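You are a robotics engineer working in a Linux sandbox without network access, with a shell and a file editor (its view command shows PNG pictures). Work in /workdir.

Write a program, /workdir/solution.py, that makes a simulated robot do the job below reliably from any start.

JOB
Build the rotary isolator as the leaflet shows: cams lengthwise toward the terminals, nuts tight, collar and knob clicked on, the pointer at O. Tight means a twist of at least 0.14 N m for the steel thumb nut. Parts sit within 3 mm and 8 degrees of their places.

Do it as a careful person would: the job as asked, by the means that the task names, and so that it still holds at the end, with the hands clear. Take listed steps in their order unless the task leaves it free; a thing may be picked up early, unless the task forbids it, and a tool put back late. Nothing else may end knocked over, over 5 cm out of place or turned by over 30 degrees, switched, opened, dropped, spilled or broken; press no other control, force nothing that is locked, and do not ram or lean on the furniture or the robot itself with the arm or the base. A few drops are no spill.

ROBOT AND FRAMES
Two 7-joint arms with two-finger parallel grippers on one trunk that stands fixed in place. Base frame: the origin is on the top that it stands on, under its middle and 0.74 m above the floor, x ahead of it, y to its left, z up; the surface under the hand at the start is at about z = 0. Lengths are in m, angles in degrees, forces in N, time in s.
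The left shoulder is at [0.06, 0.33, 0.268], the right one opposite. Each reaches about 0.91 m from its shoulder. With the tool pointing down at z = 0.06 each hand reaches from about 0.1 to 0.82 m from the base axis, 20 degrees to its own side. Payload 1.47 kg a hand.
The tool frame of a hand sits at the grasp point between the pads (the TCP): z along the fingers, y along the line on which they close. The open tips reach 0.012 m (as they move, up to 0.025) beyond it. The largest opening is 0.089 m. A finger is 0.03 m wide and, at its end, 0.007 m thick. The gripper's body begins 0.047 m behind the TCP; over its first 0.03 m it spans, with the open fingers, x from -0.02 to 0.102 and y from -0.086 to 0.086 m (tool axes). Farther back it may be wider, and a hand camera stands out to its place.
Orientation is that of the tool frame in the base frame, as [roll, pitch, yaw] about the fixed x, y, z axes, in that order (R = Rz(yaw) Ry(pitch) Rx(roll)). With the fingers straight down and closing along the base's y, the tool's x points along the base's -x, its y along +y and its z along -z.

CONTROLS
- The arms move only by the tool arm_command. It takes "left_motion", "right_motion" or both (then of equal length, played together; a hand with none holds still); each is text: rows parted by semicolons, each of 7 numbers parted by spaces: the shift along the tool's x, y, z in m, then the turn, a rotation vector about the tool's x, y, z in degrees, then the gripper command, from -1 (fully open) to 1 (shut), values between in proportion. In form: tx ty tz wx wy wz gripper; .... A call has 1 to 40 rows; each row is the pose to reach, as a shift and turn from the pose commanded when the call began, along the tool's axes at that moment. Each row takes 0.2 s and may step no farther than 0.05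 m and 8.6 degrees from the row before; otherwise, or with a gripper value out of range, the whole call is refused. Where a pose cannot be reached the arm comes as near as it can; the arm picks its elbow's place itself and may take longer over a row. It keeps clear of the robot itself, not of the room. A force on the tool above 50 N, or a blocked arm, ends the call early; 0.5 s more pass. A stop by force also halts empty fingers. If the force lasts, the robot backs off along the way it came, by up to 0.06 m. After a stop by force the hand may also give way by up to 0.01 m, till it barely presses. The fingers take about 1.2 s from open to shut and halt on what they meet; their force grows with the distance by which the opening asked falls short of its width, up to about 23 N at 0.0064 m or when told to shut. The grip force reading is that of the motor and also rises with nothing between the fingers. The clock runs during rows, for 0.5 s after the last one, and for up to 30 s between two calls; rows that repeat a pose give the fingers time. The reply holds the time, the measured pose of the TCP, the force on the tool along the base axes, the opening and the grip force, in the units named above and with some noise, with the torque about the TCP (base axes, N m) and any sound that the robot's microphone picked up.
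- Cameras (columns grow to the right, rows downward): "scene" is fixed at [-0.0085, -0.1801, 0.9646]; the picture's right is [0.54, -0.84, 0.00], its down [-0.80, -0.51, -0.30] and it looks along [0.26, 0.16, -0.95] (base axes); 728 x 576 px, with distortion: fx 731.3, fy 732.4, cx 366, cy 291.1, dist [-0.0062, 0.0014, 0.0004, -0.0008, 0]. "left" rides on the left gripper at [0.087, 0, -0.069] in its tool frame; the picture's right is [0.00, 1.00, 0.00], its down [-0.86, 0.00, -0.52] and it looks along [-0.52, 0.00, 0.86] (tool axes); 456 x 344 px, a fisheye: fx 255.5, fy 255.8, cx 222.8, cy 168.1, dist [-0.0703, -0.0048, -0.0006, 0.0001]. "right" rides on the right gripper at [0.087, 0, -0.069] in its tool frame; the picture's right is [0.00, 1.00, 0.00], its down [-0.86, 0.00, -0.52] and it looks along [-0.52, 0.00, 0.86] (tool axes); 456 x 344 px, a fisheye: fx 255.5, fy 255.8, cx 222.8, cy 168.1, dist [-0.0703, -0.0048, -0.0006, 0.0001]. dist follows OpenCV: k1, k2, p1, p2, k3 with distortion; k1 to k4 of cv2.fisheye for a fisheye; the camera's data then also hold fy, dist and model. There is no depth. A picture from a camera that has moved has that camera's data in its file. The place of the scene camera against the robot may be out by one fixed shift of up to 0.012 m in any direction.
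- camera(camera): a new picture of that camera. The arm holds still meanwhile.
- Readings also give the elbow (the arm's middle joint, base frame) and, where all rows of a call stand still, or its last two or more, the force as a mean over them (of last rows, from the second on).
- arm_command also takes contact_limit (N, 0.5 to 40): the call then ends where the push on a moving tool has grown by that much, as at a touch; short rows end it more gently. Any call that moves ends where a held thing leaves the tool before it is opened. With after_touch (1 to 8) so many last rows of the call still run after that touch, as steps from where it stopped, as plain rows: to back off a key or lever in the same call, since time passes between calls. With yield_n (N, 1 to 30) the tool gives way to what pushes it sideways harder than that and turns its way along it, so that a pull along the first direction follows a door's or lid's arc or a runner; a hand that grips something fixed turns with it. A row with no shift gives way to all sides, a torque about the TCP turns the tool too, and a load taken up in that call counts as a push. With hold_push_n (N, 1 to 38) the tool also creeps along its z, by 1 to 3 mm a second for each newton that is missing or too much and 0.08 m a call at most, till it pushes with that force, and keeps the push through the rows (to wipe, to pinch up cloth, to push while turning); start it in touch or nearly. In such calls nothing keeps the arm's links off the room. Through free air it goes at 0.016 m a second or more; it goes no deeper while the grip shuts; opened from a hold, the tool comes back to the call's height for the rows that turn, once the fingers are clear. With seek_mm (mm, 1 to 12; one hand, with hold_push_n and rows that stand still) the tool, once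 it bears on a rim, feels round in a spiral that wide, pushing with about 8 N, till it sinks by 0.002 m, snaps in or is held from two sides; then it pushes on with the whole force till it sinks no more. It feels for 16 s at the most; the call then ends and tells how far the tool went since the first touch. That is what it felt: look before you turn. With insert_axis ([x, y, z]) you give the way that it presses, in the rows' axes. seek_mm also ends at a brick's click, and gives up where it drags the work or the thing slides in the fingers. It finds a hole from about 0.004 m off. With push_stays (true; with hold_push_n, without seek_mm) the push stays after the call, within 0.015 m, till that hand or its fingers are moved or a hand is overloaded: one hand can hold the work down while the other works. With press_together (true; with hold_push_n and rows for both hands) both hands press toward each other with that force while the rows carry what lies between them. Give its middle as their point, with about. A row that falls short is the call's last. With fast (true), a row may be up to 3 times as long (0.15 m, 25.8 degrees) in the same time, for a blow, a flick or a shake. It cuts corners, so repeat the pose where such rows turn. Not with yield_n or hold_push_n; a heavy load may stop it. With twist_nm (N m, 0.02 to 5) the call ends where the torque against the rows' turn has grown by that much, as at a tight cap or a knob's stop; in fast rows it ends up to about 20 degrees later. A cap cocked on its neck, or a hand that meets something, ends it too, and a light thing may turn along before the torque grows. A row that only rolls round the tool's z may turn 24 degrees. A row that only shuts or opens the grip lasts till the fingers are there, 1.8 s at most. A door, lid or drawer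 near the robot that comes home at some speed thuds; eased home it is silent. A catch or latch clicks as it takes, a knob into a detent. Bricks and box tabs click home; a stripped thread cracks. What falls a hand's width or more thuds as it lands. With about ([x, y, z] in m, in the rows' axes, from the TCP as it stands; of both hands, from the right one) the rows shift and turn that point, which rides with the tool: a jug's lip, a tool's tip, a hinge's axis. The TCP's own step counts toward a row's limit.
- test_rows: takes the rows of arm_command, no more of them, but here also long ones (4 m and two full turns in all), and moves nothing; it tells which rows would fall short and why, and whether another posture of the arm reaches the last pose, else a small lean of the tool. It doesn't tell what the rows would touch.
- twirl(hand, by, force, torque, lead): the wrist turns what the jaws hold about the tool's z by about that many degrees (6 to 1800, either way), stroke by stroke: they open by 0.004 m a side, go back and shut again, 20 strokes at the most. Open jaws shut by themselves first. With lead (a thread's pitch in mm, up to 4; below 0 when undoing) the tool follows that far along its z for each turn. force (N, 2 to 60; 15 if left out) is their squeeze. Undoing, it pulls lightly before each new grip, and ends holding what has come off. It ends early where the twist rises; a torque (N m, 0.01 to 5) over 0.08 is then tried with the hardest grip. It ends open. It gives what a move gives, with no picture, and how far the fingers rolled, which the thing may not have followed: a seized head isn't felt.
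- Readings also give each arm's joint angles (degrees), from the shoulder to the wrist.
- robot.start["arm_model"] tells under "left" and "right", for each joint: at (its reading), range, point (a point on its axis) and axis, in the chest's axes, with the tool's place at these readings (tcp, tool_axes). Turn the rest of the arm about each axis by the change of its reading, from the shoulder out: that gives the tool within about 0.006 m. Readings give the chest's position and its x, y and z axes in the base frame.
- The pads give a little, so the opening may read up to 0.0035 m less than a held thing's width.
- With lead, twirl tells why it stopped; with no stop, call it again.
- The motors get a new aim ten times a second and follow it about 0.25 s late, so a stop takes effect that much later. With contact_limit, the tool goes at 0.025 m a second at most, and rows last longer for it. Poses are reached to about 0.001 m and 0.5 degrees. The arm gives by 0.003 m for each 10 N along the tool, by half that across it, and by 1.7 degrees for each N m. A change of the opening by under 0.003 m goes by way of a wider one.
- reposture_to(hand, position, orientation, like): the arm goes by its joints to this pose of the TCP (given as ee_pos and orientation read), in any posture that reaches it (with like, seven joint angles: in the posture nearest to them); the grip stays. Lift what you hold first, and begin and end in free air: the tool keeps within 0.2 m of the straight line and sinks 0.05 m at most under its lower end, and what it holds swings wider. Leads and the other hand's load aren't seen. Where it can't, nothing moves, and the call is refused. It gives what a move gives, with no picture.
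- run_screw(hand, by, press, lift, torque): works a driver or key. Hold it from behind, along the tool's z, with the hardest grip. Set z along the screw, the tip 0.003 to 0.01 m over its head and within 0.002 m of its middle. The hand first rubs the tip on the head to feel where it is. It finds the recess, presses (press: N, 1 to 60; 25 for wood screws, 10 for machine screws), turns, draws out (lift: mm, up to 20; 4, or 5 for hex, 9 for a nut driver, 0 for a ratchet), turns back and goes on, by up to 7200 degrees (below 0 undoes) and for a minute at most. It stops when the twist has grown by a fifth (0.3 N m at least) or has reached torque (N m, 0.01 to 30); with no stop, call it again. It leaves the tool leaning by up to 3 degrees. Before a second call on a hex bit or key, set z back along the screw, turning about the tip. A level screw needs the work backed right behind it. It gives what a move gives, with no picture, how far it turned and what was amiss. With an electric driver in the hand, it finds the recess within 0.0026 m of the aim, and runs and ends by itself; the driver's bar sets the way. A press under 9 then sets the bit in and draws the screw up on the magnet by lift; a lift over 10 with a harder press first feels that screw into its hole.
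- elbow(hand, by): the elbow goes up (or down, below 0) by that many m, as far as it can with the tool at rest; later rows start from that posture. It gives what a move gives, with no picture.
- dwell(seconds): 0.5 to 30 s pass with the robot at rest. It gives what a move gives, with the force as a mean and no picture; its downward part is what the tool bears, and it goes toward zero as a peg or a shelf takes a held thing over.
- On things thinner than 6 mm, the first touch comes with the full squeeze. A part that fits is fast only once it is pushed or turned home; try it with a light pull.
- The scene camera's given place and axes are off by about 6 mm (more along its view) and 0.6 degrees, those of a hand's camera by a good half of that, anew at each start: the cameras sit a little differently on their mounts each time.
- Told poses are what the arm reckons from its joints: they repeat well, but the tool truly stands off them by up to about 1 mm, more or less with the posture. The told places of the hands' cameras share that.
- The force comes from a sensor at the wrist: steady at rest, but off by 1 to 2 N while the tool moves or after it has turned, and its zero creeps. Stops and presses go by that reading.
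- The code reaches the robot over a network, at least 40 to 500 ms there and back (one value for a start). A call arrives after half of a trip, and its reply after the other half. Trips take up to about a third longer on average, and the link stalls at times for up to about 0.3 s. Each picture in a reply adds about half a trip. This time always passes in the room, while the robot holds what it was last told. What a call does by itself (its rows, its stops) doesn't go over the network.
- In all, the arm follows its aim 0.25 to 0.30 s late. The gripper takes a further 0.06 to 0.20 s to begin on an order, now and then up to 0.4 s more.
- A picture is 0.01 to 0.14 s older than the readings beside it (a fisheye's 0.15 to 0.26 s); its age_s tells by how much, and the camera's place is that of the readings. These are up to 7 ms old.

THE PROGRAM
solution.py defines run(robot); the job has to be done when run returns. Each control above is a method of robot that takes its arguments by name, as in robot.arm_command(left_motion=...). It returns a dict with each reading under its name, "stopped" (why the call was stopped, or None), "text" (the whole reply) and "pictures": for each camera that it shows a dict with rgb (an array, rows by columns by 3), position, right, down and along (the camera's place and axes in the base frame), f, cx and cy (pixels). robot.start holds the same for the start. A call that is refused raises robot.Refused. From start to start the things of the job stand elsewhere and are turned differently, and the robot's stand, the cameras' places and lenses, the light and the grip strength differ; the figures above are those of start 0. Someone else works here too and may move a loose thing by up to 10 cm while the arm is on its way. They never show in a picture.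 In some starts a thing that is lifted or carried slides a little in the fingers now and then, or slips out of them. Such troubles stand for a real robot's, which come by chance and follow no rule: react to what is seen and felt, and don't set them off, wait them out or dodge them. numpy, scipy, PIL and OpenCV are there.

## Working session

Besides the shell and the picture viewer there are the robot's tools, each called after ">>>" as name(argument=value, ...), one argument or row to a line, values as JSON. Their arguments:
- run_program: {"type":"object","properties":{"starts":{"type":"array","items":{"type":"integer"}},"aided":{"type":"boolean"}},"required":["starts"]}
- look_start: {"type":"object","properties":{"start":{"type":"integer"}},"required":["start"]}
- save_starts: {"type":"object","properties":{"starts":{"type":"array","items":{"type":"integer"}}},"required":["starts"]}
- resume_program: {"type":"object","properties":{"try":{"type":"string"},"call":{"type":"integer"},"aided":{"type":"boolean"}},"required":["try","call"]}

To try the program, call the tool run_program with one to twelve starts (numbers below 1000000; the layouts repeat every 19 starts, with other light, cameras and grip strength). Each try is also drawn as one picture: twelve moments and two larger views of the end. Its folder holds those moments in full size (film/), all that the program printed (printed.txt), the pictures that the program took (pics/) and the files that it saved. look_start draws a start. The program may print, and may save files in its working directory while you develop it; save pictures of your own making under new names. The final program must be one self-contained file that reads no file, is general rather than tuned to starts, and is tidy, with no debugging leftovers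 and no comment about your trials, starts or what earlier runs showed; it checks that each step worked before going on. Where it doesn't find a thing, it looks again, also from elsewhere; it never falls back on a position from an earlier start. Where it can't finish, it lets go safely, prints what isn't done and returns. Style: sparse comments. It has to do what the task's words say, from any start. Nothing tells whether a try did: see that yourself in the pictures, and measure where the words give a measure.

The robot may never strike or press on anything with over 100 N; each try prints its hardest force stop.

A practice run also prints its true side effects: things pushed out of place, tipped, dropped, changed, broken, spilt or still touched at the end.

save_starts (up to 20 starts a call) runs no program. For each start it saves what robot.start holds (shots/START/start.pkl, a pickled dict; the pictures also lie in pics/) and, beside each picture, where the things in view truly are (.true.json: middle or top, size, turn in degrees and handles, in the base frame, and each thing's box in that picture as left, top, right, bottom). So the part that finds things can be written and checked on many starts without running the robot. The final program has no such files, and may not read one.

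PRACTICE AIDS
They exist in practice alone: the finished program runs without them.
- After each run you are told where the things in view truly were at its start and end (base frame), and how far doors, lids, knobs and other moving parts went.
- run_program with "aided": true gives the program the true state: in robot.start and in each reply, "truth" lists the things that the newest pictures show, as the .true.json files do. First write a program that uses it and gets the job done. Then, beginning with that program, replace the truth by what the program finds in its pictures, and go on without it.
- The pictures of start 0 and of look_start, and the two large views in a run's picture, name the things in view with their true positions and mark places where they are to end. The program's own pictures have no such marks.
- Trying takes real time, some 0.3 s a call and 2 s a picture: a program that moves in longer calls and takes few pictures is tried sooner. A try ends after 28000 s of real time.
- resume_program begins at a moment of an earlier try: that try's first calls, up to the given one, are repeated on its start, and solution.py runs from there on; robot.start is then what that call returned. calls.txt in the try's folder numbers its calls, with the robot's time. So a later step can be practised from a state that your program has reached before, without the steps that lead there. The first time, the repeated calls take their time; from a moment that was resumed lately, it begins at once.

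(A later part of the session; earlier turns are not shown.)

>>> run_program(
  starts=[71,72,73,74,75,76,77,78,79,80,81,82],
  aided=false,
)

```text
start 71: the program ran to its end; ended at 1021 s after 464 calls; force stops 0; side effects: none; picture: runs/038_start71/film.png
truly, at the start (base frame, m): square spindle middle [0.415, -0.095, 0.046], turned -90.0 degrees; brown contact wafer middle [0.319, 0.221, 0.007], turned 93.0 degrees; white cam middle [0.209, -0.103, 0.007], turned 29.0 degrees; black contact wafer middle [0.156, 0.15, 0.007], turned -56.0 degrees; white cam middle [0.362, -0.103, 0.007], turned 43.0 degrees; grey contact wafer middle [0.199, 0.038, 0.007], turned -174.0 degrees; white cam middle [0.098, -0.116, 0.007], turned 140.0 degrees; top plate middle [0.424, -0.019, 0.004], turned -92.0 degrees; brass bush middle [0.253, 0.151, 0.008], turned 102.0 degrees; steel thumb nut middle [0.269, -0.083, 0.007], turned -27.0 degrees; steel thumb nut middle [0.295, -0.29, 0.007], turned -47.0 degrees; orange collar middle [0.413, -0.18, 0.011], turned -58.0 degrees; red pointer knob middle [0.422, -0.312, 0.016], turned 164.0 degrees; detent hub middle [0.325, 0.02, 0.012], turned to 0.0 degrees (shut 0.0, open 90.0); red lead middle [0.342, -0.38, 0.003]; red plug middle [0.223, -0.356, 0.006], turned -90.0 degrees
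truly, at the end (base frame, m): square spindle middle [0.325, 0.02, 0.05], turned -90.0 degrees; brown contact wafer middle [0.325, 0.02, 0.027], turned 90.0 degrees; black contact wafer middle [0.325, 0.02, 0.041], turned 90.0 degrees; grey contact wafer middle [0.326, 0.02, 0.055], turned -90.0 degrees; top plate middle [0.325, 0.02, 0.066], turned 90.0 degrees; brass bush middle [0.325, 0.02, 0.07], turned 22.0 degrees; steel thumb nut middle [0.325, 0.058, 0.077], turned 116.0 degrees; orange collar middle [0.325, 0.02, 0.081], turned -90.0 degrees; red plug middle [0.223, -0.404, 0.006], turned -90.0 degrees; yellow plug middle [0.223, -0.454, 0.006], turned -90.0 degrees; red plug middle [0.223, -0.356, 0.006], turned -90.0 degrees; red lead middle [0.342, -0.38, 0.003]; yellow plug middle [0.223, -0.502, 0.006], turned -90.0 degrees; yellow lead middle [0.342, -0.478, 0.003]; red scrap tray middle [0.14, 0.68, 0.015], turned -90.0 degrees; wiring chart middle [0.559, -0.69, 0.133], turned -90.0 degrees
truly, parts that move: detent hub turns from 0 (shut) to 90 (open) degrees: 0 at the start, 0 to 0 on the way, 0 at the end
The isolator is built.

start 72: the program ran to its end; ended at 892 s after 507 calls; force stops 0; side effects: none; picture: runs/038_start72/film.png
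truly, at the start (base frame, m): square spindle middle [0.315, -0.145, 0.046], turned -90.0 degrees; brown contact wafer middle [0.398, 0.232, 0.007], turned 90.0 degrees; white cam middle [0.157, 0.001, 0.007], turned -118.0 degrees; black contact wafer middle [0.092, 0.133, 0.007], turned 36.0 degrees; white cam middle [0.093, -0.066, 0.007], turned 92.0 degrees; grey contact wafer middle [0.238, 0.121, 0.007], turned 111.0 degrees; white cam middle [0.117, -0.159, 0.007], turned 159.0 degrees; top plate middle [0.328, 0.076, 0.004], turned -90.0 degrees; brass bush middle [0.372, -0.087, 0.008], turned -95.0 degrees; steel thumb nut middle [0.2, -0.121, 0.007], turned 10.0 degrees; steel thumb nut middle [0.179, -0.225, 0.007], turned 17.0 degrees; orange collar middle [0.35, -0.214, 0.011], turned -93.0 degrees; red pointer knob middle [0.273, -0.352, 0.016], turned 118.0 degrees; leaflet middle [0.515, -0.128, 0.133], turned -87.0 degrees; yellow lead middle [0.242, -0.528, 0.003]; red lead middle [0.242, -0.43, 0.003]
truly, at the end (base frame, m): square spindle middle [0.225, -0.03, 0.05], turned -90.0 degrees; brown contact wafer middle [0.225, -0.03, 0.027], turned 90.0 degrees; white cam middle [0.225, -0.03, 0.055], turned 90.0 degrees; black contact wafer middle [0.225, -0.03, 0.041], turned -90.0 degrees; grey contact wafer middle [0.225, -0.03, 0.055], turned -90.0 degrees; top plate middle [0.225, -0.03, 0.066], turned -90.0 degrees; brass bush middle [0.225, -0.03, 0.07], turned -140.0 degrees; steel thumb nut middle [0.225, 0.008, 0.077], turned 168.0 degrees; steel thumb nut middle [0.225, -0.068, 0.077], turned -173.0 degrees; orange collar middle [0.225, -0.03, 0.081], turned -90.0 degrees; red lead middle [0.242, -0.43, 0.003]; yellow lead middle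 [0.242, -0.528, 0.003]; red plug middle [0.123, -0.406, 0.006], turned -90.0 degrees; red plug middle [0.123, -0.454, 0.006], turned -90.0 degrees; yellow plug middle [0.123, -0.504, 0.006], turned -90.0 degrees; yellow plug middle [0.123, -0.552, 0.006], turned -90.0 degrees
truly, parts that move: detent hub turns from 0 (shut) to 90 (open) degrees: 0 at the start, 0 to 0 on the way, 0 at the end
The isolator is built.

start 73: the program ran to its end; ended at 1241 s after 601 calls; force stops 0; side effects: none; picture: runs/038_start73/film.png
truly, at the start (base frame, m): square spindle middle [0.415, 0.005, 0.046], turned -90.0 degrees; brown contact wafer middle [0.501, 0.351, 0.007], turned 93.0 degrees; white cam middle [0.117, -0.019, 0.007], turned -39.0 degrees; black contact wafer middle [0.188, 0.269, 0.007], turned -178.0 degrees; white cam middle [0.181, -0.026, 0.007], turned -26.0 degrees; grey contact wafer middle [0.402, 0.279, 0.007], turned -90.0 degrees; white cam middle [0.27, -0.095, 0.007], turned -111.0 degrees; top plate middle [0.44, 0.125, 0.004], turned -148.0 degrees; brass bush middle [0.202, 0.167, 0.008], turned 52.0 degrees; steel thumb nut middle [0.336, -0.007, 0.007], turned -112.0 degrees; steel thumb nut middle [0.242, 0.016, 0.007], turned -95.0 degrees; orange collar middle [0.425, -0.079, 0.011], turned -80.0 degrees; red pointer knob middle [0.463, -0.223, 0.016], turned 82.0 degrees; leaflet middle [0.615, 0.068, 0.133], turned -91.0 degrees; detent hub middle [0.325, 0.12, 0.012], turned to 0.0 degrees (shut 0.0, open 90.0); red lead middle [0.342, -0.28, 0.003]
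truly, at the end (base frame, m): brown contact wafer middle [0.325, 0.121, 0.027], turned -90.0 degrees; black contact wafer middle [0.325, 0.121, 0.041], turned 90.0 degrees; grey contact wafer middle [0.326, 0.12, 0.055], turned -90.0 degrees; top plate middle [0.325, 0.12, 0.066], turned 90.0 degrees; steel thumb nut middle [0.325, 0.158, 0.077], turned -176.0 degrees; steel thumb nut middle [0.325, 0.082, 0.077], turned -151.0 degrees; orange collar middle [0.325, 0.12, 0.081], turned -89.0 degrees; red pointer knob middle [0.325, 0.12, 0.097], turned -90.0 degrees; yellow plug middle [0.223, -0.402, 0.006], turned -90.0 degrees; yellow plug middle [0.223, -0.354, 0.006], turned -90.0 degrees; yellow lead middle [0.342, -0.378, 0.003]; red plug middle [0.223, -0.304, 0.006], turned -90.0 degrees; red lead middle [0.342, -0.28, 0.003]; red plug middle [0.223, -0.256, 0.006], turned -90.0 degrees; wiring chart middle [0.559, -0.59, 0.133], turned -90.0 degrees
truly, parts that move: detent hub turns from 0 (shut) to 90 (open) degrees: 0 at the start, 0 to 0 on the way, 0 at the end
Trying again: the collar shifted in the fingers.
Trying again: the knob slipped out of the fingers.
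The isolator is built.

start 74: the program ran to its end; ended at 825 s after 445 calls; force stops 0; side effects: none; picture: runs/038_start74/film.png
truly, at the start (base frame, m): square spindle middle [0.415, -0.095, 0.046], turned -90.0 degrees; brown contact wafer middle [0.464, 0.268, 0.007], turned 64.0 degrees; white cam middle [0.205, -0.065, 0.007], turned 42.0 degrees; black contact wafer middle [0.136, 0.21, 0.007], turned -130.0 degrees; white cam middle [0.148, -0.044, 0.007], turned -40.0 degrees; grey contact wafer middle [0.226, 0.043, 0.007], turned 134.0 degrees; white cam middle [0.207, -0.238, 0.007], turned 145.0 degrees; top plate middle [0.356, 0.23, 0.004], turned 59.0 degrees; brass bush middle [0.124, -0.127, 0.008], turned -144.0 degrees; steel thumb nut middle [0.315, -0.139, 0.007], turned -2.0 degrees; steel thumb nut middle [0.332, -0.201, 0.007], turned 49.0 degrees; orange collar middle [0.439, -0.179, 0.011], turned -76.0 degrees; red pointer knob middle [0.41, -0.304, 0.016], turned -138.0 degrees; detent hub middle [0.325, 0.02, 0.012], turned to 0.0 degrees (shut 0.0, open 90.0); leaflet middle [0.606, -0.051, 0.133], turned -95.0 degrees; red lead middle [0.342, -0.38, 0.003]
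truly, at the end (base frame, m): square spindle middle [0.325, 0.02, 0.05], turned -90.0 degrees; brown contact wafer middle [0.325, 0.02, 0.027], turned -90.0 degrees; black contact wafer middle [0.325, 0.019, 0.041], turned -90.0 degrees; grey contact wafer middle [0.326, 0.02, 0.055], turned 90.0 degrees; white cam middle [0.325, 0.02, 0.055], turned 90.0 degrees; top plate middle [0.325, 0.02, 0.066], turned -90.0 degrees; brass bush middle [0.326, 0.02, 0.07], turned -134.0 degrees; steel thumb nut middle [0.325, 0.058, 0.077], turned 39.0 degrees; steel thumb nut middle [0.325, -0.018, 0.077], turned 84.0 degrees; orange collar middle [0.325, 0.02, 0.081], turned -90.0 degrees; red pointer knob middle [0.325, 0.02, 0.097], turned -90.0 degrees; red plug middle [0.223, -0.404, 0.006], turned -90.0 degrees; yellow plug middle [0.223, -0.454, 0.006], turned -90.0 degrees; red plug middle [0.223, -0.356, 0.006], turned -90.0 degrees; red lead middle [0.342, -0.38, 0.003]; yellow plug middle [0.223, -0.502, 0.006], turned -90.0 degrees
truly, parts that move: detent hub turns from 0 (shut) to 90 (open) degrees: 0 at the start, 0 to 0 on the way, 0 at the end
The isolator is built.

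start 75: the program ran to its end; ended at 900 s after 454 calls; force stops 0; side effects: none; picture: runs/038_start75/film.png
truly, at the start (base frame, m): square spindle middle [0.415, 0.005, 0.046], turned -90.0 degrees; brown contact wafer middle [0.418, 0.384, 0.007], turned 5.0 degrees; white cam middle [0.304, -0.002, 0.007], turned 93.0 degrees; black contact wafer middle [0.203, 0.119, 0.007], turned -68.0 degrees; white cam middle [0.141, 0.034, 0.007], turned 174.0 degrees; grey contact wafer middle [0.26, 0.321, 0.007], turned 47.0 degrees; white cam middle [0.244, -0.192, 0.007], turned 105.0 degrees; top plate middle [0.437, 0.209, 0.004], turned 129.0 degrees; brass bush middle [0.166, 0.228, 0.008], turned -174.0 degrees; steel thumb nut middle [0.356, -0.094, 0.007], turned -87.0 degrees; steel thumb nut middle [0.291, -0.142, 0.007], turned -174.0 degrees; orange collar middle [0.435, -0.071, 0.011], turned -46.0 degrees; red pointer knob middle [0.364, -0.177, 0.016], turned -87.0 degrees; leaflet middle [0.606, 0.121, 0.133], turned -90.0 degrees; detent hub middle [0.325, 0.12, 0.012], turned to 0.0 degrees (shut 0.0, open 90.0); red lead middle [0.342, -0.28, 0.003]
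truly, at the end (base frame, m): square spindle middle [0.325, 0.12, 0.05], turned -90.0 degrees; brown contact wafer middle [0.325, 0.12, 0.027], turned -90.0 degrees; black contact wafer middle [0.325, 0.12, 0.041], turned -90.0 degrees; grey contact wafer middle [0.326, 0.12, 0.055], turned -90.0 degrees; top plate middle [0.325, 0.12, 0.066], turned -90.0 degrees; brass bush middle [0.325, 0.12, 0.07], turned 104.0 degrees; steel thumb nut middle [0.325, 0.082, 0.077], turned -67.0 degrees; steel thumb nut middle [0.325, 0.158, 0.077], turned -149.0 degrees; orange collar middle [0.325, 0.12, 0.081], turned -90.0 degrees; red pointer knob middle [0.325, 0.12, 0.097], turned -90.0 degrees; yellow plug middle [0.223, -0.402, 0.006], turned -90.0 degrees; yellow plug middle [0.223, -0.354, 0.006], turned -90.0 degrees; yellow lead middle [0.342, -0.378, 0.003]; red plug middle [0.223, -0.304, 0.006], turned -90.0 degrees; red lead middle [0.342, -0.28, 0.003]; red plug middle [0.223, -0.256, 0.006], turned -90.0 degrees
truly, parts that move: detent hub turns from 0 (shut) to 90 (open) degrees: 0 at the start, 0 to 0 on the way, 0 at the end
The isolator is built.

start 76: the program ran to its end; ended at 602 s after 334 calls; force stops 0; side effects: none; picture: runs/038_start76/film.png
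truly, at the start (base frame, m): square spindle middle [0.415, -0.095, 0.046], turned -90.0 degrees; brown contact wafer middle [0.369, 0.249, 0.007], turned -178.0 degrees; white cam middle [0.191, -0.058, 0.007], turned -138.0 degrees; black contact wafer middle [0.297, 0.155, 0.007], turned 25.0 degrees; white cam middle [0.29, -0.19, 0.007], turned 110.0 degrees; grey contact wafer middle [0.421, 0.067, 0.007], turned -77.0 degrees; white cam middle [0.293, -0.262, 0.007], turned 85.0 degrees; top plate middle [0.089, 0.215, 0.004], turned 91.0 degrees; brass bush middle [0.202, 0.083, 0.008], turned -123.0 degrees; steel thumb nut middle [0.301, -0.089, 0.007], turned -51.0 degrees; steel thumb nut middle [0.242, -0.085, 0.007], turned 40.0 degrees; orange collar middle [0.389, -0.184, 0.011], turned -107.0 degrees; red pointer knob middle [0.365, -0.298, 0.016], turned -79.0 degrees; red lead middle [0.342, -0.38, 0.003]; red plug middle [0.223, -0.356, 0.006], turned -90.0 degrees; red plug middle [0.223, -0.404, 0.006], turned -90.0 degrees
truly, at the end (base frame, m): square spindle middle [0.325, 0.02, 0.05], turned -90.0 degrees; brown contact wafer middle [0.325, 0.02, 0.027], turned 89.0 degrees; black contact wafer middle [0.325, 0.02, 0.041], turned -91.0 degrees; grey contact wafer middle [0.325, 0.02, 0.055], turned -91.0 degrees; top plate middle [0.325, 0.02, 0.066], turned 89.0 degrees; brass bush middle [0.325, 0.02, 0.071], turned -139.0 degrees; steel thumb nut middle [0.301, -0.089, 0.007], turned -51.0 degrees; steel thumb nut middle [0.325, -0.018, 0.081], turned 46.0 degrees; orange collar middle [0.389, -0.184, 0.011], turned -107.0 degrees; red pointer knob middle [0.365, -0.298, 0.016], turned -79.0 degrees; red plug middle [0.223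, -0.404, 0.006], turned -90.0 degrees; yellow plug middle [0.223, -0.454, 0.006], turned -90.0 degrees; red plug middle [0.223, -0.356, 0.006], turned -90.0 degrees; red lead middle [0.342, -0.38, 0.003]; yellow plug middle [0.223, -0.502, 0.006], turned -90.0 degrees; yellow lead middle [0.342, -0.478, 0.003]
truly, parts that move: detent hub turns from 0 (shut) to 90 (open) degrees: 0 at the start, 0 to 0 on the way, 0 at the end
Stopped: a nut did not come tight. Not done: nut, nut, collar, knob.

start 77: the program ran to its end; ended at 899 s after 527 calls; force stops 0; side effects: none; picture: runs/038_start77/film.png
truly, at the start (base frame, m): square spindle middle [0.415, -0.095, 0.046], turned -90.0 degrees; brown contact wafer middle [0.412, 0.281, 0.007], turned -118.0 degrees; white cam middle [0.17, -0.049, 0.007], turned 155.0 degrees; black contact wafer middle [0.203, 0.313, 0.007], turned 53.0 degrees; white cam middle [0.164, -0.096, 0.007], turned -53.0 degrees; grey contact wafer middle [0.234, -0.012, 0.007], turned -88.0 degrees; white cam middle [0.096, -0.232, 0.007], turned 109.0 degrees; top plate middle [0.425, 0.1, 0.004], turned 155.0 degrees; brass bush middle [0.123, 0.17, 0.008], turned 4.0 degrees; steel thumb nut middle [0.359, -0.159, 0.007], turned 144.0 degrees; steel thumb nut middle [0.428, -0.313, 0.007], turned 103.0 degrees; orange collar middle [0.43, -0.18, 0.011], turned -76.0 degrees; red pointer knob middle [0.297, -0.144, 0.016], turned 14.0 degrees; detent hub middle [0.325, 0.02, 0.012], turned to 0.0 degrees (shut 0.0, open 90.0); leaflet middle [0.619, 0.032, 0.133], turned -88.0 degrees; red lead middle [0.342, -0.38, 0.003]
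truly, at the end (base frame, m): square spindle middle [0.325, 0.02, 0.05], turned -90.0 degrees; brown contact wafer middle [0.324, 0.02, 0.027], turned 90.0 degrees; black contact wafer middle [0.325, 0.02, 0.041], turned -90.0 degrees; grey contact wafer middle [0.325, 0.02, 0.055], turned -90.0 degrees; top plate middle [0.325, 0.02, 0.066], turned 90.0 degrees; brass bush middle [0.325, 0.02, 0.07], turned -12.0 degrees; steel thumb nut middle [0.325, -0.018, 0.077], turned -168.0 degrees; steel thumb nut middle [0.325, 0.058, 0.077], turned 7.0 degrees; orange collar middle [0.325, 0.02, 0.081], turned -90.0 degrees; red pointer knob middle [0.325, 0.02, 0.097], turned -90.0 degrees; red plug middle [0.223, -0.404, 0.006], turned -90.0 degrees; yellow plug middle [0.223, -0.454, 0.006], turned -90.0 degrees; red plug middle [0.223, -0.356, 0.006], turned -90.0 degrees; red lead middle [0.342, -0.38, 0.003]; yellow plug middle [0.223, -0.502, 0.006], turned -90.0 degrees; yellow lead middle [0.342, -0.478, 0.003]
truly, parts that move: detent hub turns from 0 (shut) to 90 (open) degrees: 0 at the start, 0 to 0 on the way, 0 at the end
The isolator is built.

start 78: the program ran to its end; ended at 1164 s after 559 calls; force stops 0; side effects: none; picture: runs/038_start78/film.png
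truly, at the start (base frame, m): square spindle middle [0.415, 0.005, 0.046], turned -90.0 degrees; brown contact wafer middle [0.434, 0.336, 0.007], turned -3.0 degrees; white cam middle [0.311, -0.058, 0.007], turned -70.0 degrees; black contact wafer middle [0.184, 0.244, 0.007], turned -7.0 degrees; white cam middle [0.242, 0.001, 0.007], turned -73.0 degrees; grey contact wafer middle [0.448, 0.105, 0.007], turned -95.0 degrees; white cam middle [0.207, -0.116, 0.007], turned -143.0 degrees; top plate middle [0.188, 0.127, 0.004], turned 101.0 degrees; brass bush middle [0.099, 0.032, 0.008], turned 171.0 degrees; steel thumb nut middle [0.352, 0.016, 0.007], turned 64.0 degrees; steel thumb nut middle [0.314, -0.186, 0.007], turned -121.0 degrees; orange collar middle [0.411, -0.065, 0.011], turned -148.0 degrees; red pointer knob middle [0.389, -0.156, 0.016], turned -53.0 degrees; detent hub middle [0.325, 0.12, 0.012], turned to 0.0 degrees (shut 0.0, open 90.0); leaflet middle [0.61, 0.03, 0.133], turned -91.0 degrees; red lead middle [0.342, -0.28, 0.003]
truly, at the end (base frame, m): square spindle middle [0.325, 0.12, 0.05], turned -92.0 degrees; brown contact wafer middle [0.325, 0.12, 0.027], turned -90.0 degrees; black contact wafer middle [0.325, 0.12, 0.041], turned -91.0 degrees; grey contact wafer middle [0.325, 0.12, 0.055], turned -90.0 degrees; top plate middle [0.325, 0.12, 0.066], turned 89.0 degrees; brass bush middle [0.325, 0.12, 0.07], turned 93.0 degrees; steel thumb nut middle [0.325, 0.082, 0.077], turned 38.0 degrees; steel thumb nut middle [0.325, 0.158, 0.077], turned -78.0 degrees; orange collar middle [0.325, 0.12, 0.081], turned -90.0 degrees; red pointer knob middle [0.325, 0.12, 0.097], turned -90.0 degrees; yellow plug middle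 [0.223, -0.402, 0.006], turned -90.0 degrees; yellow plug middle [0.223, -0.354, 0.006], turned -90.0 degrees; yellow lead middle [0.342, -0.378, 0.003]; red plug middle [0.223, -0.304, 0.006], turned -90.0 degrees; red lead middle [0.342, -0.28, 0.003]; red plug middle [0.223, -0.256, 0.006], turned -90.0 degrees
truly, parts that move: detent hub turns from 0 (shut) to 90 (open) degrees: 0 at the start, 0 to 0 on the way, 0 at the end
Trying again: the spindle slipped out of the fingers.
Trying again: the black wafer slipped out of the fingers.
Trying again: the bush slipped out of the fingers.
The isolator is built.

start 79: the program ran to its end; ended at 969 s after 541 calls; force stops 0; side effects: none; picture: runs/038_start79/film.png
truly, at the start (base frame, m): square spindle middle [0.415, 0.005, 0.046], turned -90.0 degrees; brown contact wafer middle [0.325, 0.426, 0.007], turned 120.0 degrees; white cam middle [0.261, 0.016, 0.007], turned -51.0 degrees; black contact wafer middle [0.19, 0.111, 0.007], turned 24.0 degrees; white cam middle [0.228, -0.061, 0.007], turned -139.0 degrees; grey contact wafer middle [0.257, 0.255, 0.007], turned -75.0 degrees; white cam middle [0.074, -0.075, 0.007], turned 113.0 degrees; top plate middle [0.439, 0.195, 0.004], turned 91.0 degrees; brass bush middle [0.11, 0.209, 0.008], turned -104.0 degrees; steel thumb nut middle [0.395, 0.051, 0.007], turned 176.0 degrees; steel thumb nut middle [0.274, -0.195, 0.007], turned 119.0 degrees; orange collar middle [0.407, -0.074, 0.011], turned -7.0 degrees; red pointer knob middle [0.392, -0.207, 0.016], turned 0.0 degrees; red lead middle [0.342, -0.28, 0.003]; leaflet middle [0.607, 0.057, 0.133], turned -87.0 degrees; detent hub middle [0.325, 0.12,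 0.012], turned to 0.0 degrees (shut 0.0, open 90.0)
truly, at the end (base frame, m): square spindle middle [0.325, 0.12, 0.05], turned -91.0 degrees; brown contact wafer middle [0.325, 0.12, 0.027], turned 90.0 degrees; black contact wafer middle [0.325, 0.12, 0.041], turned -91.0 degrees; grey contact wafer middle [0.325, 0.12, 0.055], turned 89.0 degrees; top plate middle [0.325, 0.12, 0.066], turned 89.0 degrees; brass bush middle [0.326, 0.12, 0.07], turned -141.0 degrees; steel thumb nut middle [0.325, 0.082, 0.077], turned 122.0 degrees; steel thumb nut middle [0.325, 0.158, 0.077], turned 56.0 degrees; orange collar middle [0.325, 0.12, 0.081], turned -90.0 degrees; red pointer knob middle [0.325, 0.12, 0.097], turned -90.0 degrees; yellow plug middle [0.223, -0.402, 0.006], turned -90.0 degrees; yellow plug middle [0.223, -0.354, 0.006], turned -90.0 degrees; yellow lead middle [0.342, -0.378, 0.003]; red plug middle [0.223, -0.304, 0.006], turned -90.0 degrees; red lead middle [0.342, -0.28, 0.003]; red plug middle [0.223, -0.256, 0.006], turned -90.0 degrees
truly, parts that move: detent hub turns from 0 (shut) to 90 (open) degrees: 0 at the start, 0 to 0 on the way, 0 at the end
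Trying again: the nut slipped out of the fingers.
The isolator is built.

start 80: the program ran to its end; ended at 823 s after 495 calls; force stops 0; side effects: none; picture: runs/038_start80/film.png
truly, at the start (base frame, m): square spindle middle [0.415, -0.145, 0.046], turned -90.0 degrees; brown contact wafer middle [0.341, 0.168, 0.007], turned 68.0 degrees; white cam middle [0.35, -0.175, 0.007], turned -97.0 degrees; black contact wafer middle [0.16, 0.155, 0.007], turned 33.0 degrees; white cam middle [0.185, -0.135, 0.007], turned -107.0 degrees; grey contact wafer middle [0.154, 0.008, 0.007], turned -9.0 degrees; white cam middle [0.126, -0.187, 0.007], turned -112.0 degrees; top plate middle [0.433, -0.028, 0.004], turned 85.0 degrees; brass bush middle [0.156, -0.06, 0.008], turned -93.0 degrees; steel thumb nut middle [0.269, -0.165, 0.007], turned -101.0 degrees; steel thumb nut middle [0.129, -0.239, 0.007], turned 58.0 degrees; orange collar middle [0.36, -0.286, 0.011], turned 178.0 degrees; red pointer knob middle [0.361, -0.361, 0.016], turned 122.0 degrees; leaflet middle [0.592, -0.058, 0.133], turned -92.0 degrees; detent hub middle [0.325, -0.03, 0.012], turned to 0.0 degrees (shut 0.0, open 90.0); red lead middle [0.342, -0.43, 0.003]
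truly, at the end (base frame, m): square spindle middle [0.325, -0.03, 0.05], turned -90.0 degrees; brown contact wafer middle [0.325, -0.03, 0.027], turned 90.0 degrees; white cam middle [0.325, -0.03, 0.055], turned -90.0 degrees; black contact wafer middle [0.326, -0.03, 0.041], turned 90.0 degrees; grey contact wafer middle [0.325, -0.03, 0.055], turned 90.0 degrees; top plate middle [0.325, -0.03, 0.066], turned 90.0 degrees; brass bush middle [0.325, -0.03, 0.07], turned -64.0 degrees; steel thumb nut middle [0.325, 0.008, 0.077], turned -42.0 degrees; steel thumb nut middle [0.325, -0.068, 0.077], turned 46.0 degrees; orange collar middle [0.325, -0.03, 0.081], turned -90.0 degrees; red pointer knob middle [0.325, -0.03, 0.097], turned -90.0 degrees; red plug middle [0.223, -0.406, 0.006], turned -90.0 degrees; red plug middle [0.223, -0.454, 0.006], turned -90.0 degrees; red lead middle [0.342, -0.43, 0.003]; yellow plug middle [0.223, -0.504, 0.006], turned -90.0 degrees; yellow lead middle [0.342, -0.528, 0.003]
truly, parts that move: detent hub turns from 0 (shut) to 90 (open) degrees: 0 at the start, 0 to 0 on the way, 0 at the end
The isolator is built.

start 81: the program ran to its end; ended at 1060 s after 485 calls; force stops 0; side effects: none; picture: runs/038_start81/film.png
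truly, at the start (base frame, m): square spindle middle [0.415, -0.195, 0.046], turned -90.0 degrees; brown contact wafer middle [0.414, 0.11, 0.007], turned 122.0 degrees; white cam middle [0.184, -0.28, 0.007], turned -145.0 degrees; black contact wafer middle [0.152, 0.183, 0.007], turned 72.0 degrees; white cam middle [0.158, -0.204, 0.007], turned 43.0 degrees; grey contact wafer middle [0.427, -0.025, 0.007], turned -172.0 degrees; white cam middle [0.181, -0.342, 0.007], turned 118.0 degrees; top plate middle [0.232, 0.047, 0.004], turned -161.0 degrees; brass bush middle [0.277, 0.119, 0.008], turned -32.0 degrees; steel thumb nut middle [0.294, -0.261, 0.007], turned -135.0 degrees; steel thumb nut middle [0.363, -0.268, 0.007], turned -17.0 degrees; orange collar middle [0.452, -0.272, 0.011], turned 30.0 degrees; red pointer knob middle [0.5, -0.417, 0.016], turned 145.0 degrees; detent hub middle [0.325, -0.08, 0.012], turned to 0.0 degrees (shut 0.0, open 90.0); leaflet middle [0.614, -0.097, 0.133], turned -88.0 degrees; red lead middle [0.342, -0.48, 0.003]
truly, at the end (base frame, m): square spindle middle [0.325, -0.08, 0.05], turned -90.0 degrees; brown contact wafer middle [0.325, -0.08, 0.027], turned 90.0 degrees; black contact wafer middle [0.325, -0.08, 0.041], turned 90.0 degrees; grey contact wafer middle [0.325, -0.08, 0.055], turned -90.0 degrees; top plate middle [0.325, -0.08, 0.066], turned 90.0 degrees; brass bush middle [0.325, -0.08, 0.07], turned -78.0 degrees; steel thumb nut middle [0.325, -0.118, 0.077], turned -83.0 degrees; steel thumb nut middle [0.325, -0.042, 0.077], turned 38.0 degrees; orange collar middle [0.325, -0.08, 0.081], turned -90.0 degrees; red pointer knob middle [0.325, -0.08, 0.097], turned -90.0 degrees;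 red plug middle [0.223, -0.456, 0.006], turned -90.0 degrees; red plug middle [0.223, -0.504, 0.006], turned -90.0 degrees; red lead middle [0.342, -0.48, 0.003]; yellow plug middle [0.223, -0.554, 0.006], turned -90.0 degrees; yellow lead middle [0.342, -0.578, 0.003]; yellow plug middle [0.223, -0.602, 0.006], turned -90.0 degrees
truly, parts that move: detent hub turns from 0 (shut) to 90 (open) degrees: 0 at the start, 0 to 0 on the way, 0 at the end
The isolator is built.

start 82: the program ran to its end; ended at 931 s after 505 calls; force stops 0; side effects: none; picture: runs/038_start82/film.png
truly, at the start (base frame, m): square spindle middle [0.365, -0.145, 0.046], turned -90.0 degrees; brown contact wafer middle [0.419, 0.19, 0.007], turned 2.0 degrees; white cam middle [0.164, -0.159, 0.007], turned 160.0 degrees; white cam middle [0.083, -0.089, 0.007], turned -134.0 degrees; grey contact wafer middle [0.253, 0.217, 0.007], turned 24.0 degrees; white cam middle [0.227, -0.346, 0.007], turned 165.0 degrees; top plate middle [0.131, 0.065, 0.004], turned -164.0 degrees; brass bush middle [0.224, -0.145, 0.008], turned 106.0 degrees; steel thumb nut middle [0.208, -0.203, 0.007], turned -66.0 degrees; steel thumb nut middle [0.206, -0.271, 0.007], turned -44.0 degrees; orange collar middle [0.302, -0.268, 0.011], turned -36.0 degrees; red pointer knob middle [0.407, -0.266, 0.016], turned 123.0 degrees; leaflet middle [0.557, -0.116, 0.133], turned -88.0 degrees; detent hub middle [0.275, -0.03, 0.012], turned to 0.0 degrees (shut 0.0, open 90.0); red lead middle [0.292, -0.43, 0.003]; yellow lead middle [0.292, -0.528, 0.003]
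truly, at the end (base frame, m): square spindle middle [0.275, -0.03, 0.05], turned -90.0 degrees; brown contact wafer middle [0.275, -0.03, 0.027], turned -90.0 degrees; black contact wafer middle [0.276, -0.03, 0.041], turned 90.0 degrees; white cam middle [0.275, -0.03, 0.055], turned -90.0 degrees; grey contact wafer middle [0.276, -0.03, 0.055], turned -90.0 degrees; top plate middle [0.276, -0.03, 0.066], turned 90.0 degrees; brass bush middle [0.275, -0.03, 0.07], turned -166.0 degrees; steel thumb nut middle [0.275, -0.068, 0.077], turned -42.0 degrees; steel thumb nut middle [0.275, 0.008, 0.077], turned 7.0 degrees; orange collar middle [0.276, -0.03, 0.081], turned -90.0 degrees; red pointer knob middle [0.275, -0.03, 0.097], turned -90.0 degrees; red lead middle [0.292, -0.43, 0.003]; red plug middle [0.173, -0.406, 0.006], turned -90.0 degrees; red plug middle [0.173, -0.454, 0.006], turned -90.0 degrees; yellow lead middle [0.292, -0.528, 0.003]; yellow plug middle [0.173, -0.504, 0.006], turned -90.0 degrees
truly, parts that move: detent hub turns from 0 (shut) to 90 (open) degrees: 0 at the start, 0 to 0 on the way, 0 at the end
The isolator is built.
```

```bash
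cd /workdir; cp -r dev dev_038; ls runs | tail -20; ls runs/038_start76 runs/038_start76/pics | head -150; cat runs/038_start76/printed.txt
```

```text
036_start64
036_start65
036_start66
036_start67
036_start68
036_start69
036_start70
037_start61
038_start71
038_start72
038_start73
038_start74
038_start75
038_start76
038_start77
038_start78
038_start79
038_start80
038_start81
038_start82
runs/038_start76:
calls.txt
film
film.png
pics
printed.txt
solution.py

runs/038_start76/pics:
000_left.json
000_left.png
000_right.json
000_right.png
000_scene.json
000_scene.png
006_left.json
006_left.png
010_left.json
010_left.png
014_left.json
014_left.png
017_left.json
017_left.png
021_left.json
021_left.png
024_left.json
024_left.png
028_left.json
028_left.png
031_left.json
031_left.png
035_left.json
035_left.png
044_right.json
044_right.png
047_right.json
047_right.png
051_right.json
051_right.png
054_right.json
054_right.png
058_right.json
058_right.png
061_right.json
061_right.png
065_right.json
065_right.png
068_right.json
068_right.png
072_right.json
072_right.png
077_right.json
077_right.png
081_right.json
081_right.png
086_right.json
086_right.png
089_right.json
089_right.png
097_right.json
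097_right.png
100_right.json
100_right.png
104_right.json
104_right.png
108_right.json
108_right.png
112_right.json
112_right.png
120_right.json
120_right.png
126_left.json
126_left.png
130_left.json
130_left.png
134_left.json
134_left.png
138_left.json
138_left.png
144_left.json
144_left.png
149_right.json
149_right.png
153_right.json
153_right.png
157_right.json
157_right.png
160_right.json
160_right.png
166_right.json
166_right.png
170_left.json
170_left.png
174_left.json
174_left.png
178_left.json
178_left.png
181_left.json
181_left.png
187_left.json
187_left.png
193_right.json
193_right.png
196_right.json
196_right.png
200_right.json
200_right.png
204_right.json
204_right.png
209_right.json
209_right.png
215_left.json
215_left.png
218_left.json
218_left.png
222_left.json
222_left.png
225_left.json
225_left.png
229_left.json
229_left.png
234_left.json
234_left.png
237_left.json
237_left.png
241_left.json
241_left.png
245_left.json
245_left.png
255_left.json
255_left.png
258_left.json
258_left.png
262_left.json
262_left.png
265_left.json
265_left.png
271_left.json
271_left.png
274_left.json
274_left.png
277_left.json
277_left.png
281_left.json
281_left.png
284_left.json
284_left.png
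290_left.json
290_left.png
295_right.json
Stopped: a nut did not come tight. Not done: nut, nut, collar, knob.
```

View /workdir/runs/038_start76/film.png

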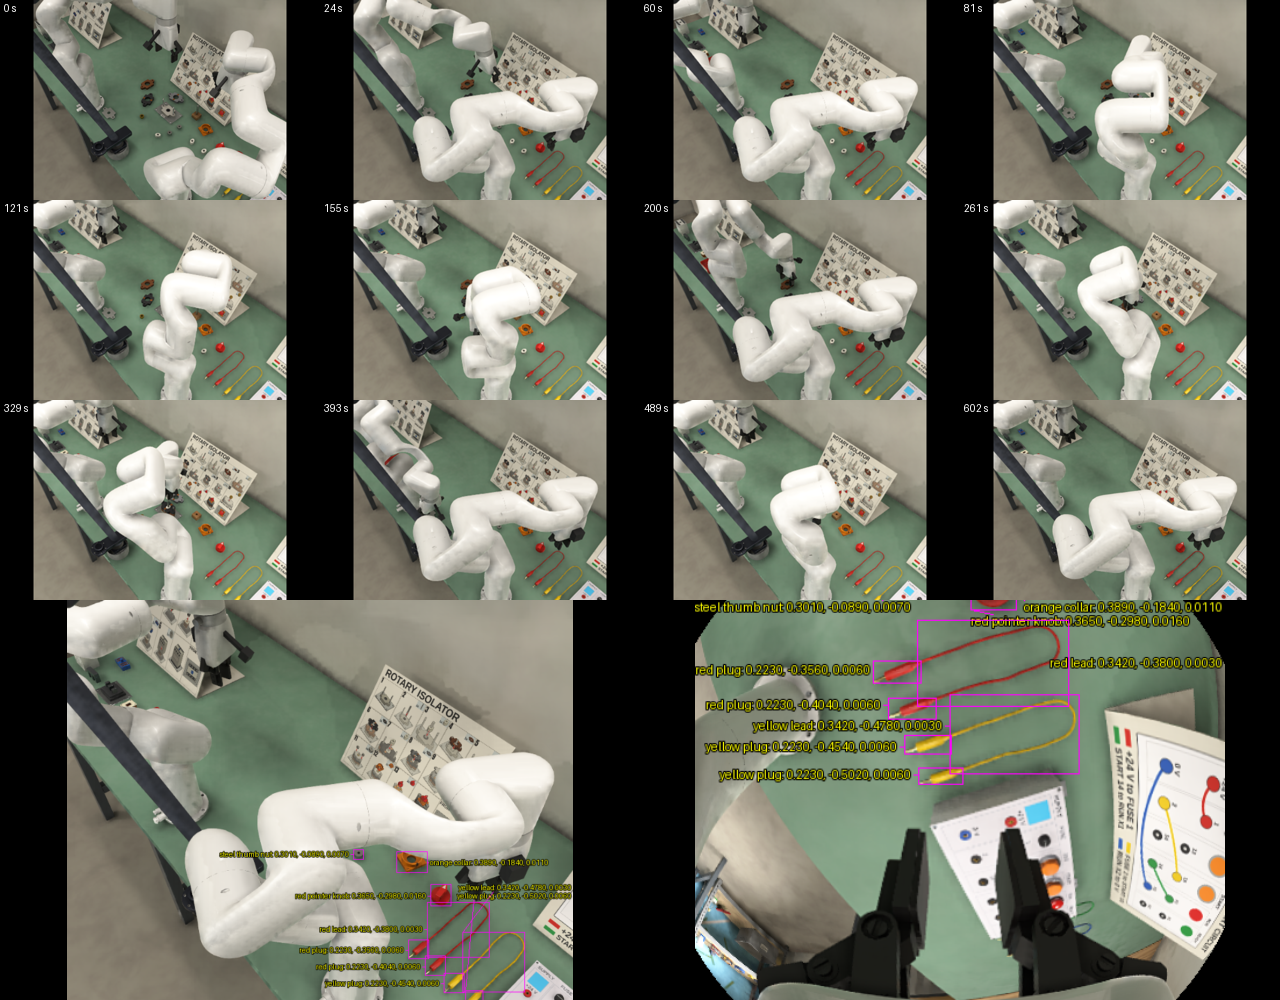

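```bash
cd /workdir; wc -l runs/038_start76/calls.txt; tail -75 runs/038_start76/calls.txt | cut -c1-220; ls runs/038_start76/pics | tail -30
```

```text
334 runs/038_start76/calls.txt
260 487.3 s arm_command
261 487.6 s camera
262 489.3 s arm_command
263 490.9 s arm_command
264 492.8 s arm_command
265 493.0 s camera
266 495.1 s arm_command
267 497.0 s arm_command
268 497.3 s camera
269 499.0 s arm_command
270 500.4 s arm_command
271 502.4 s arm_command
272 504.6 s arm_command
273 506.2 s arm_command
274 508.8 s arm_command
275 510.2 s arm_command
276 511.8 s arm_command
277 513.4 s arm_command
278 514.8 s arm_command
279 516.5 s arm_command
280 518.0 s arm_command
281 519.8 s arm_command
282 521.1 s arm_command
283 522.5 s arm_command
284 524.0 s arm_command
285 525.5 s arm_command
286 527.0 s arm_command
287 528.4 s arm_command
288 530.0 s arm_command
289 531.2 s arm_command
290 532.6 s arm_command
291 534.1 s arm_command
292 535.7 s arm_command
293 537.0 s arm_command
294 538.5 s arm_command
295 540.2 s arm_command
296 541.8 s arm_command
297 543.0 s arm_command
298 544.4 s arm_command
299 546.1 s arm_command
300 547.5 s arm_command
301 549.4 s arm_command
302 550.6 s arm_command
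303 552.3 s arm_command
304 553.9 s arm_command
305 555.5 s arm_command
306 557.0 s arm_command
307 558.7 s arm_command
308 560.1 s arm_command
309 561.7 s arm_command
310 563.1 s arm_command
311 564.5 s arm_command
312 566.1 s arm_command
313 567.7 s arm_command
314 569.2 s arm_command
315 570.6 s arm_command
316 572.1 s arm_command
317 573.9 s arm_command
318 575.3 s arm_command
319 576.8 s arm_command
320 578.4 s arm_command
321 579.6 s arm_command
322 581.2 s arm_command
323 582.9 s arm_command
324 584.3 s arm_command
325 586.1 s arm_command
326 587.4 s arm_command
327 588.9 s arm_command
328 590.5 s arm_command
329 591.8 s arm_command
330 593.3 s arm_command
331 594.8 s arm_command
332 596.2 s arm_command
333 597.7 s arm_command
334 601.6 s arm_command
245_left.json
245_left.png
255_left.json
255_left.png
258_left.json
258_left.png
262_left.json
262_left.png
265_left.json
265_left.png
271_left.json
271_left.png
274_left.json
274_left.png
277_left.json
277_left.png
281_left.json
281_left.png
284_left.json
284_left.png
290_left.json
290_left.png
295_right.json
295_right.png
298_right.json
298_right.png
303_right.json
303_right.png
306_right.json
306_right.png
```

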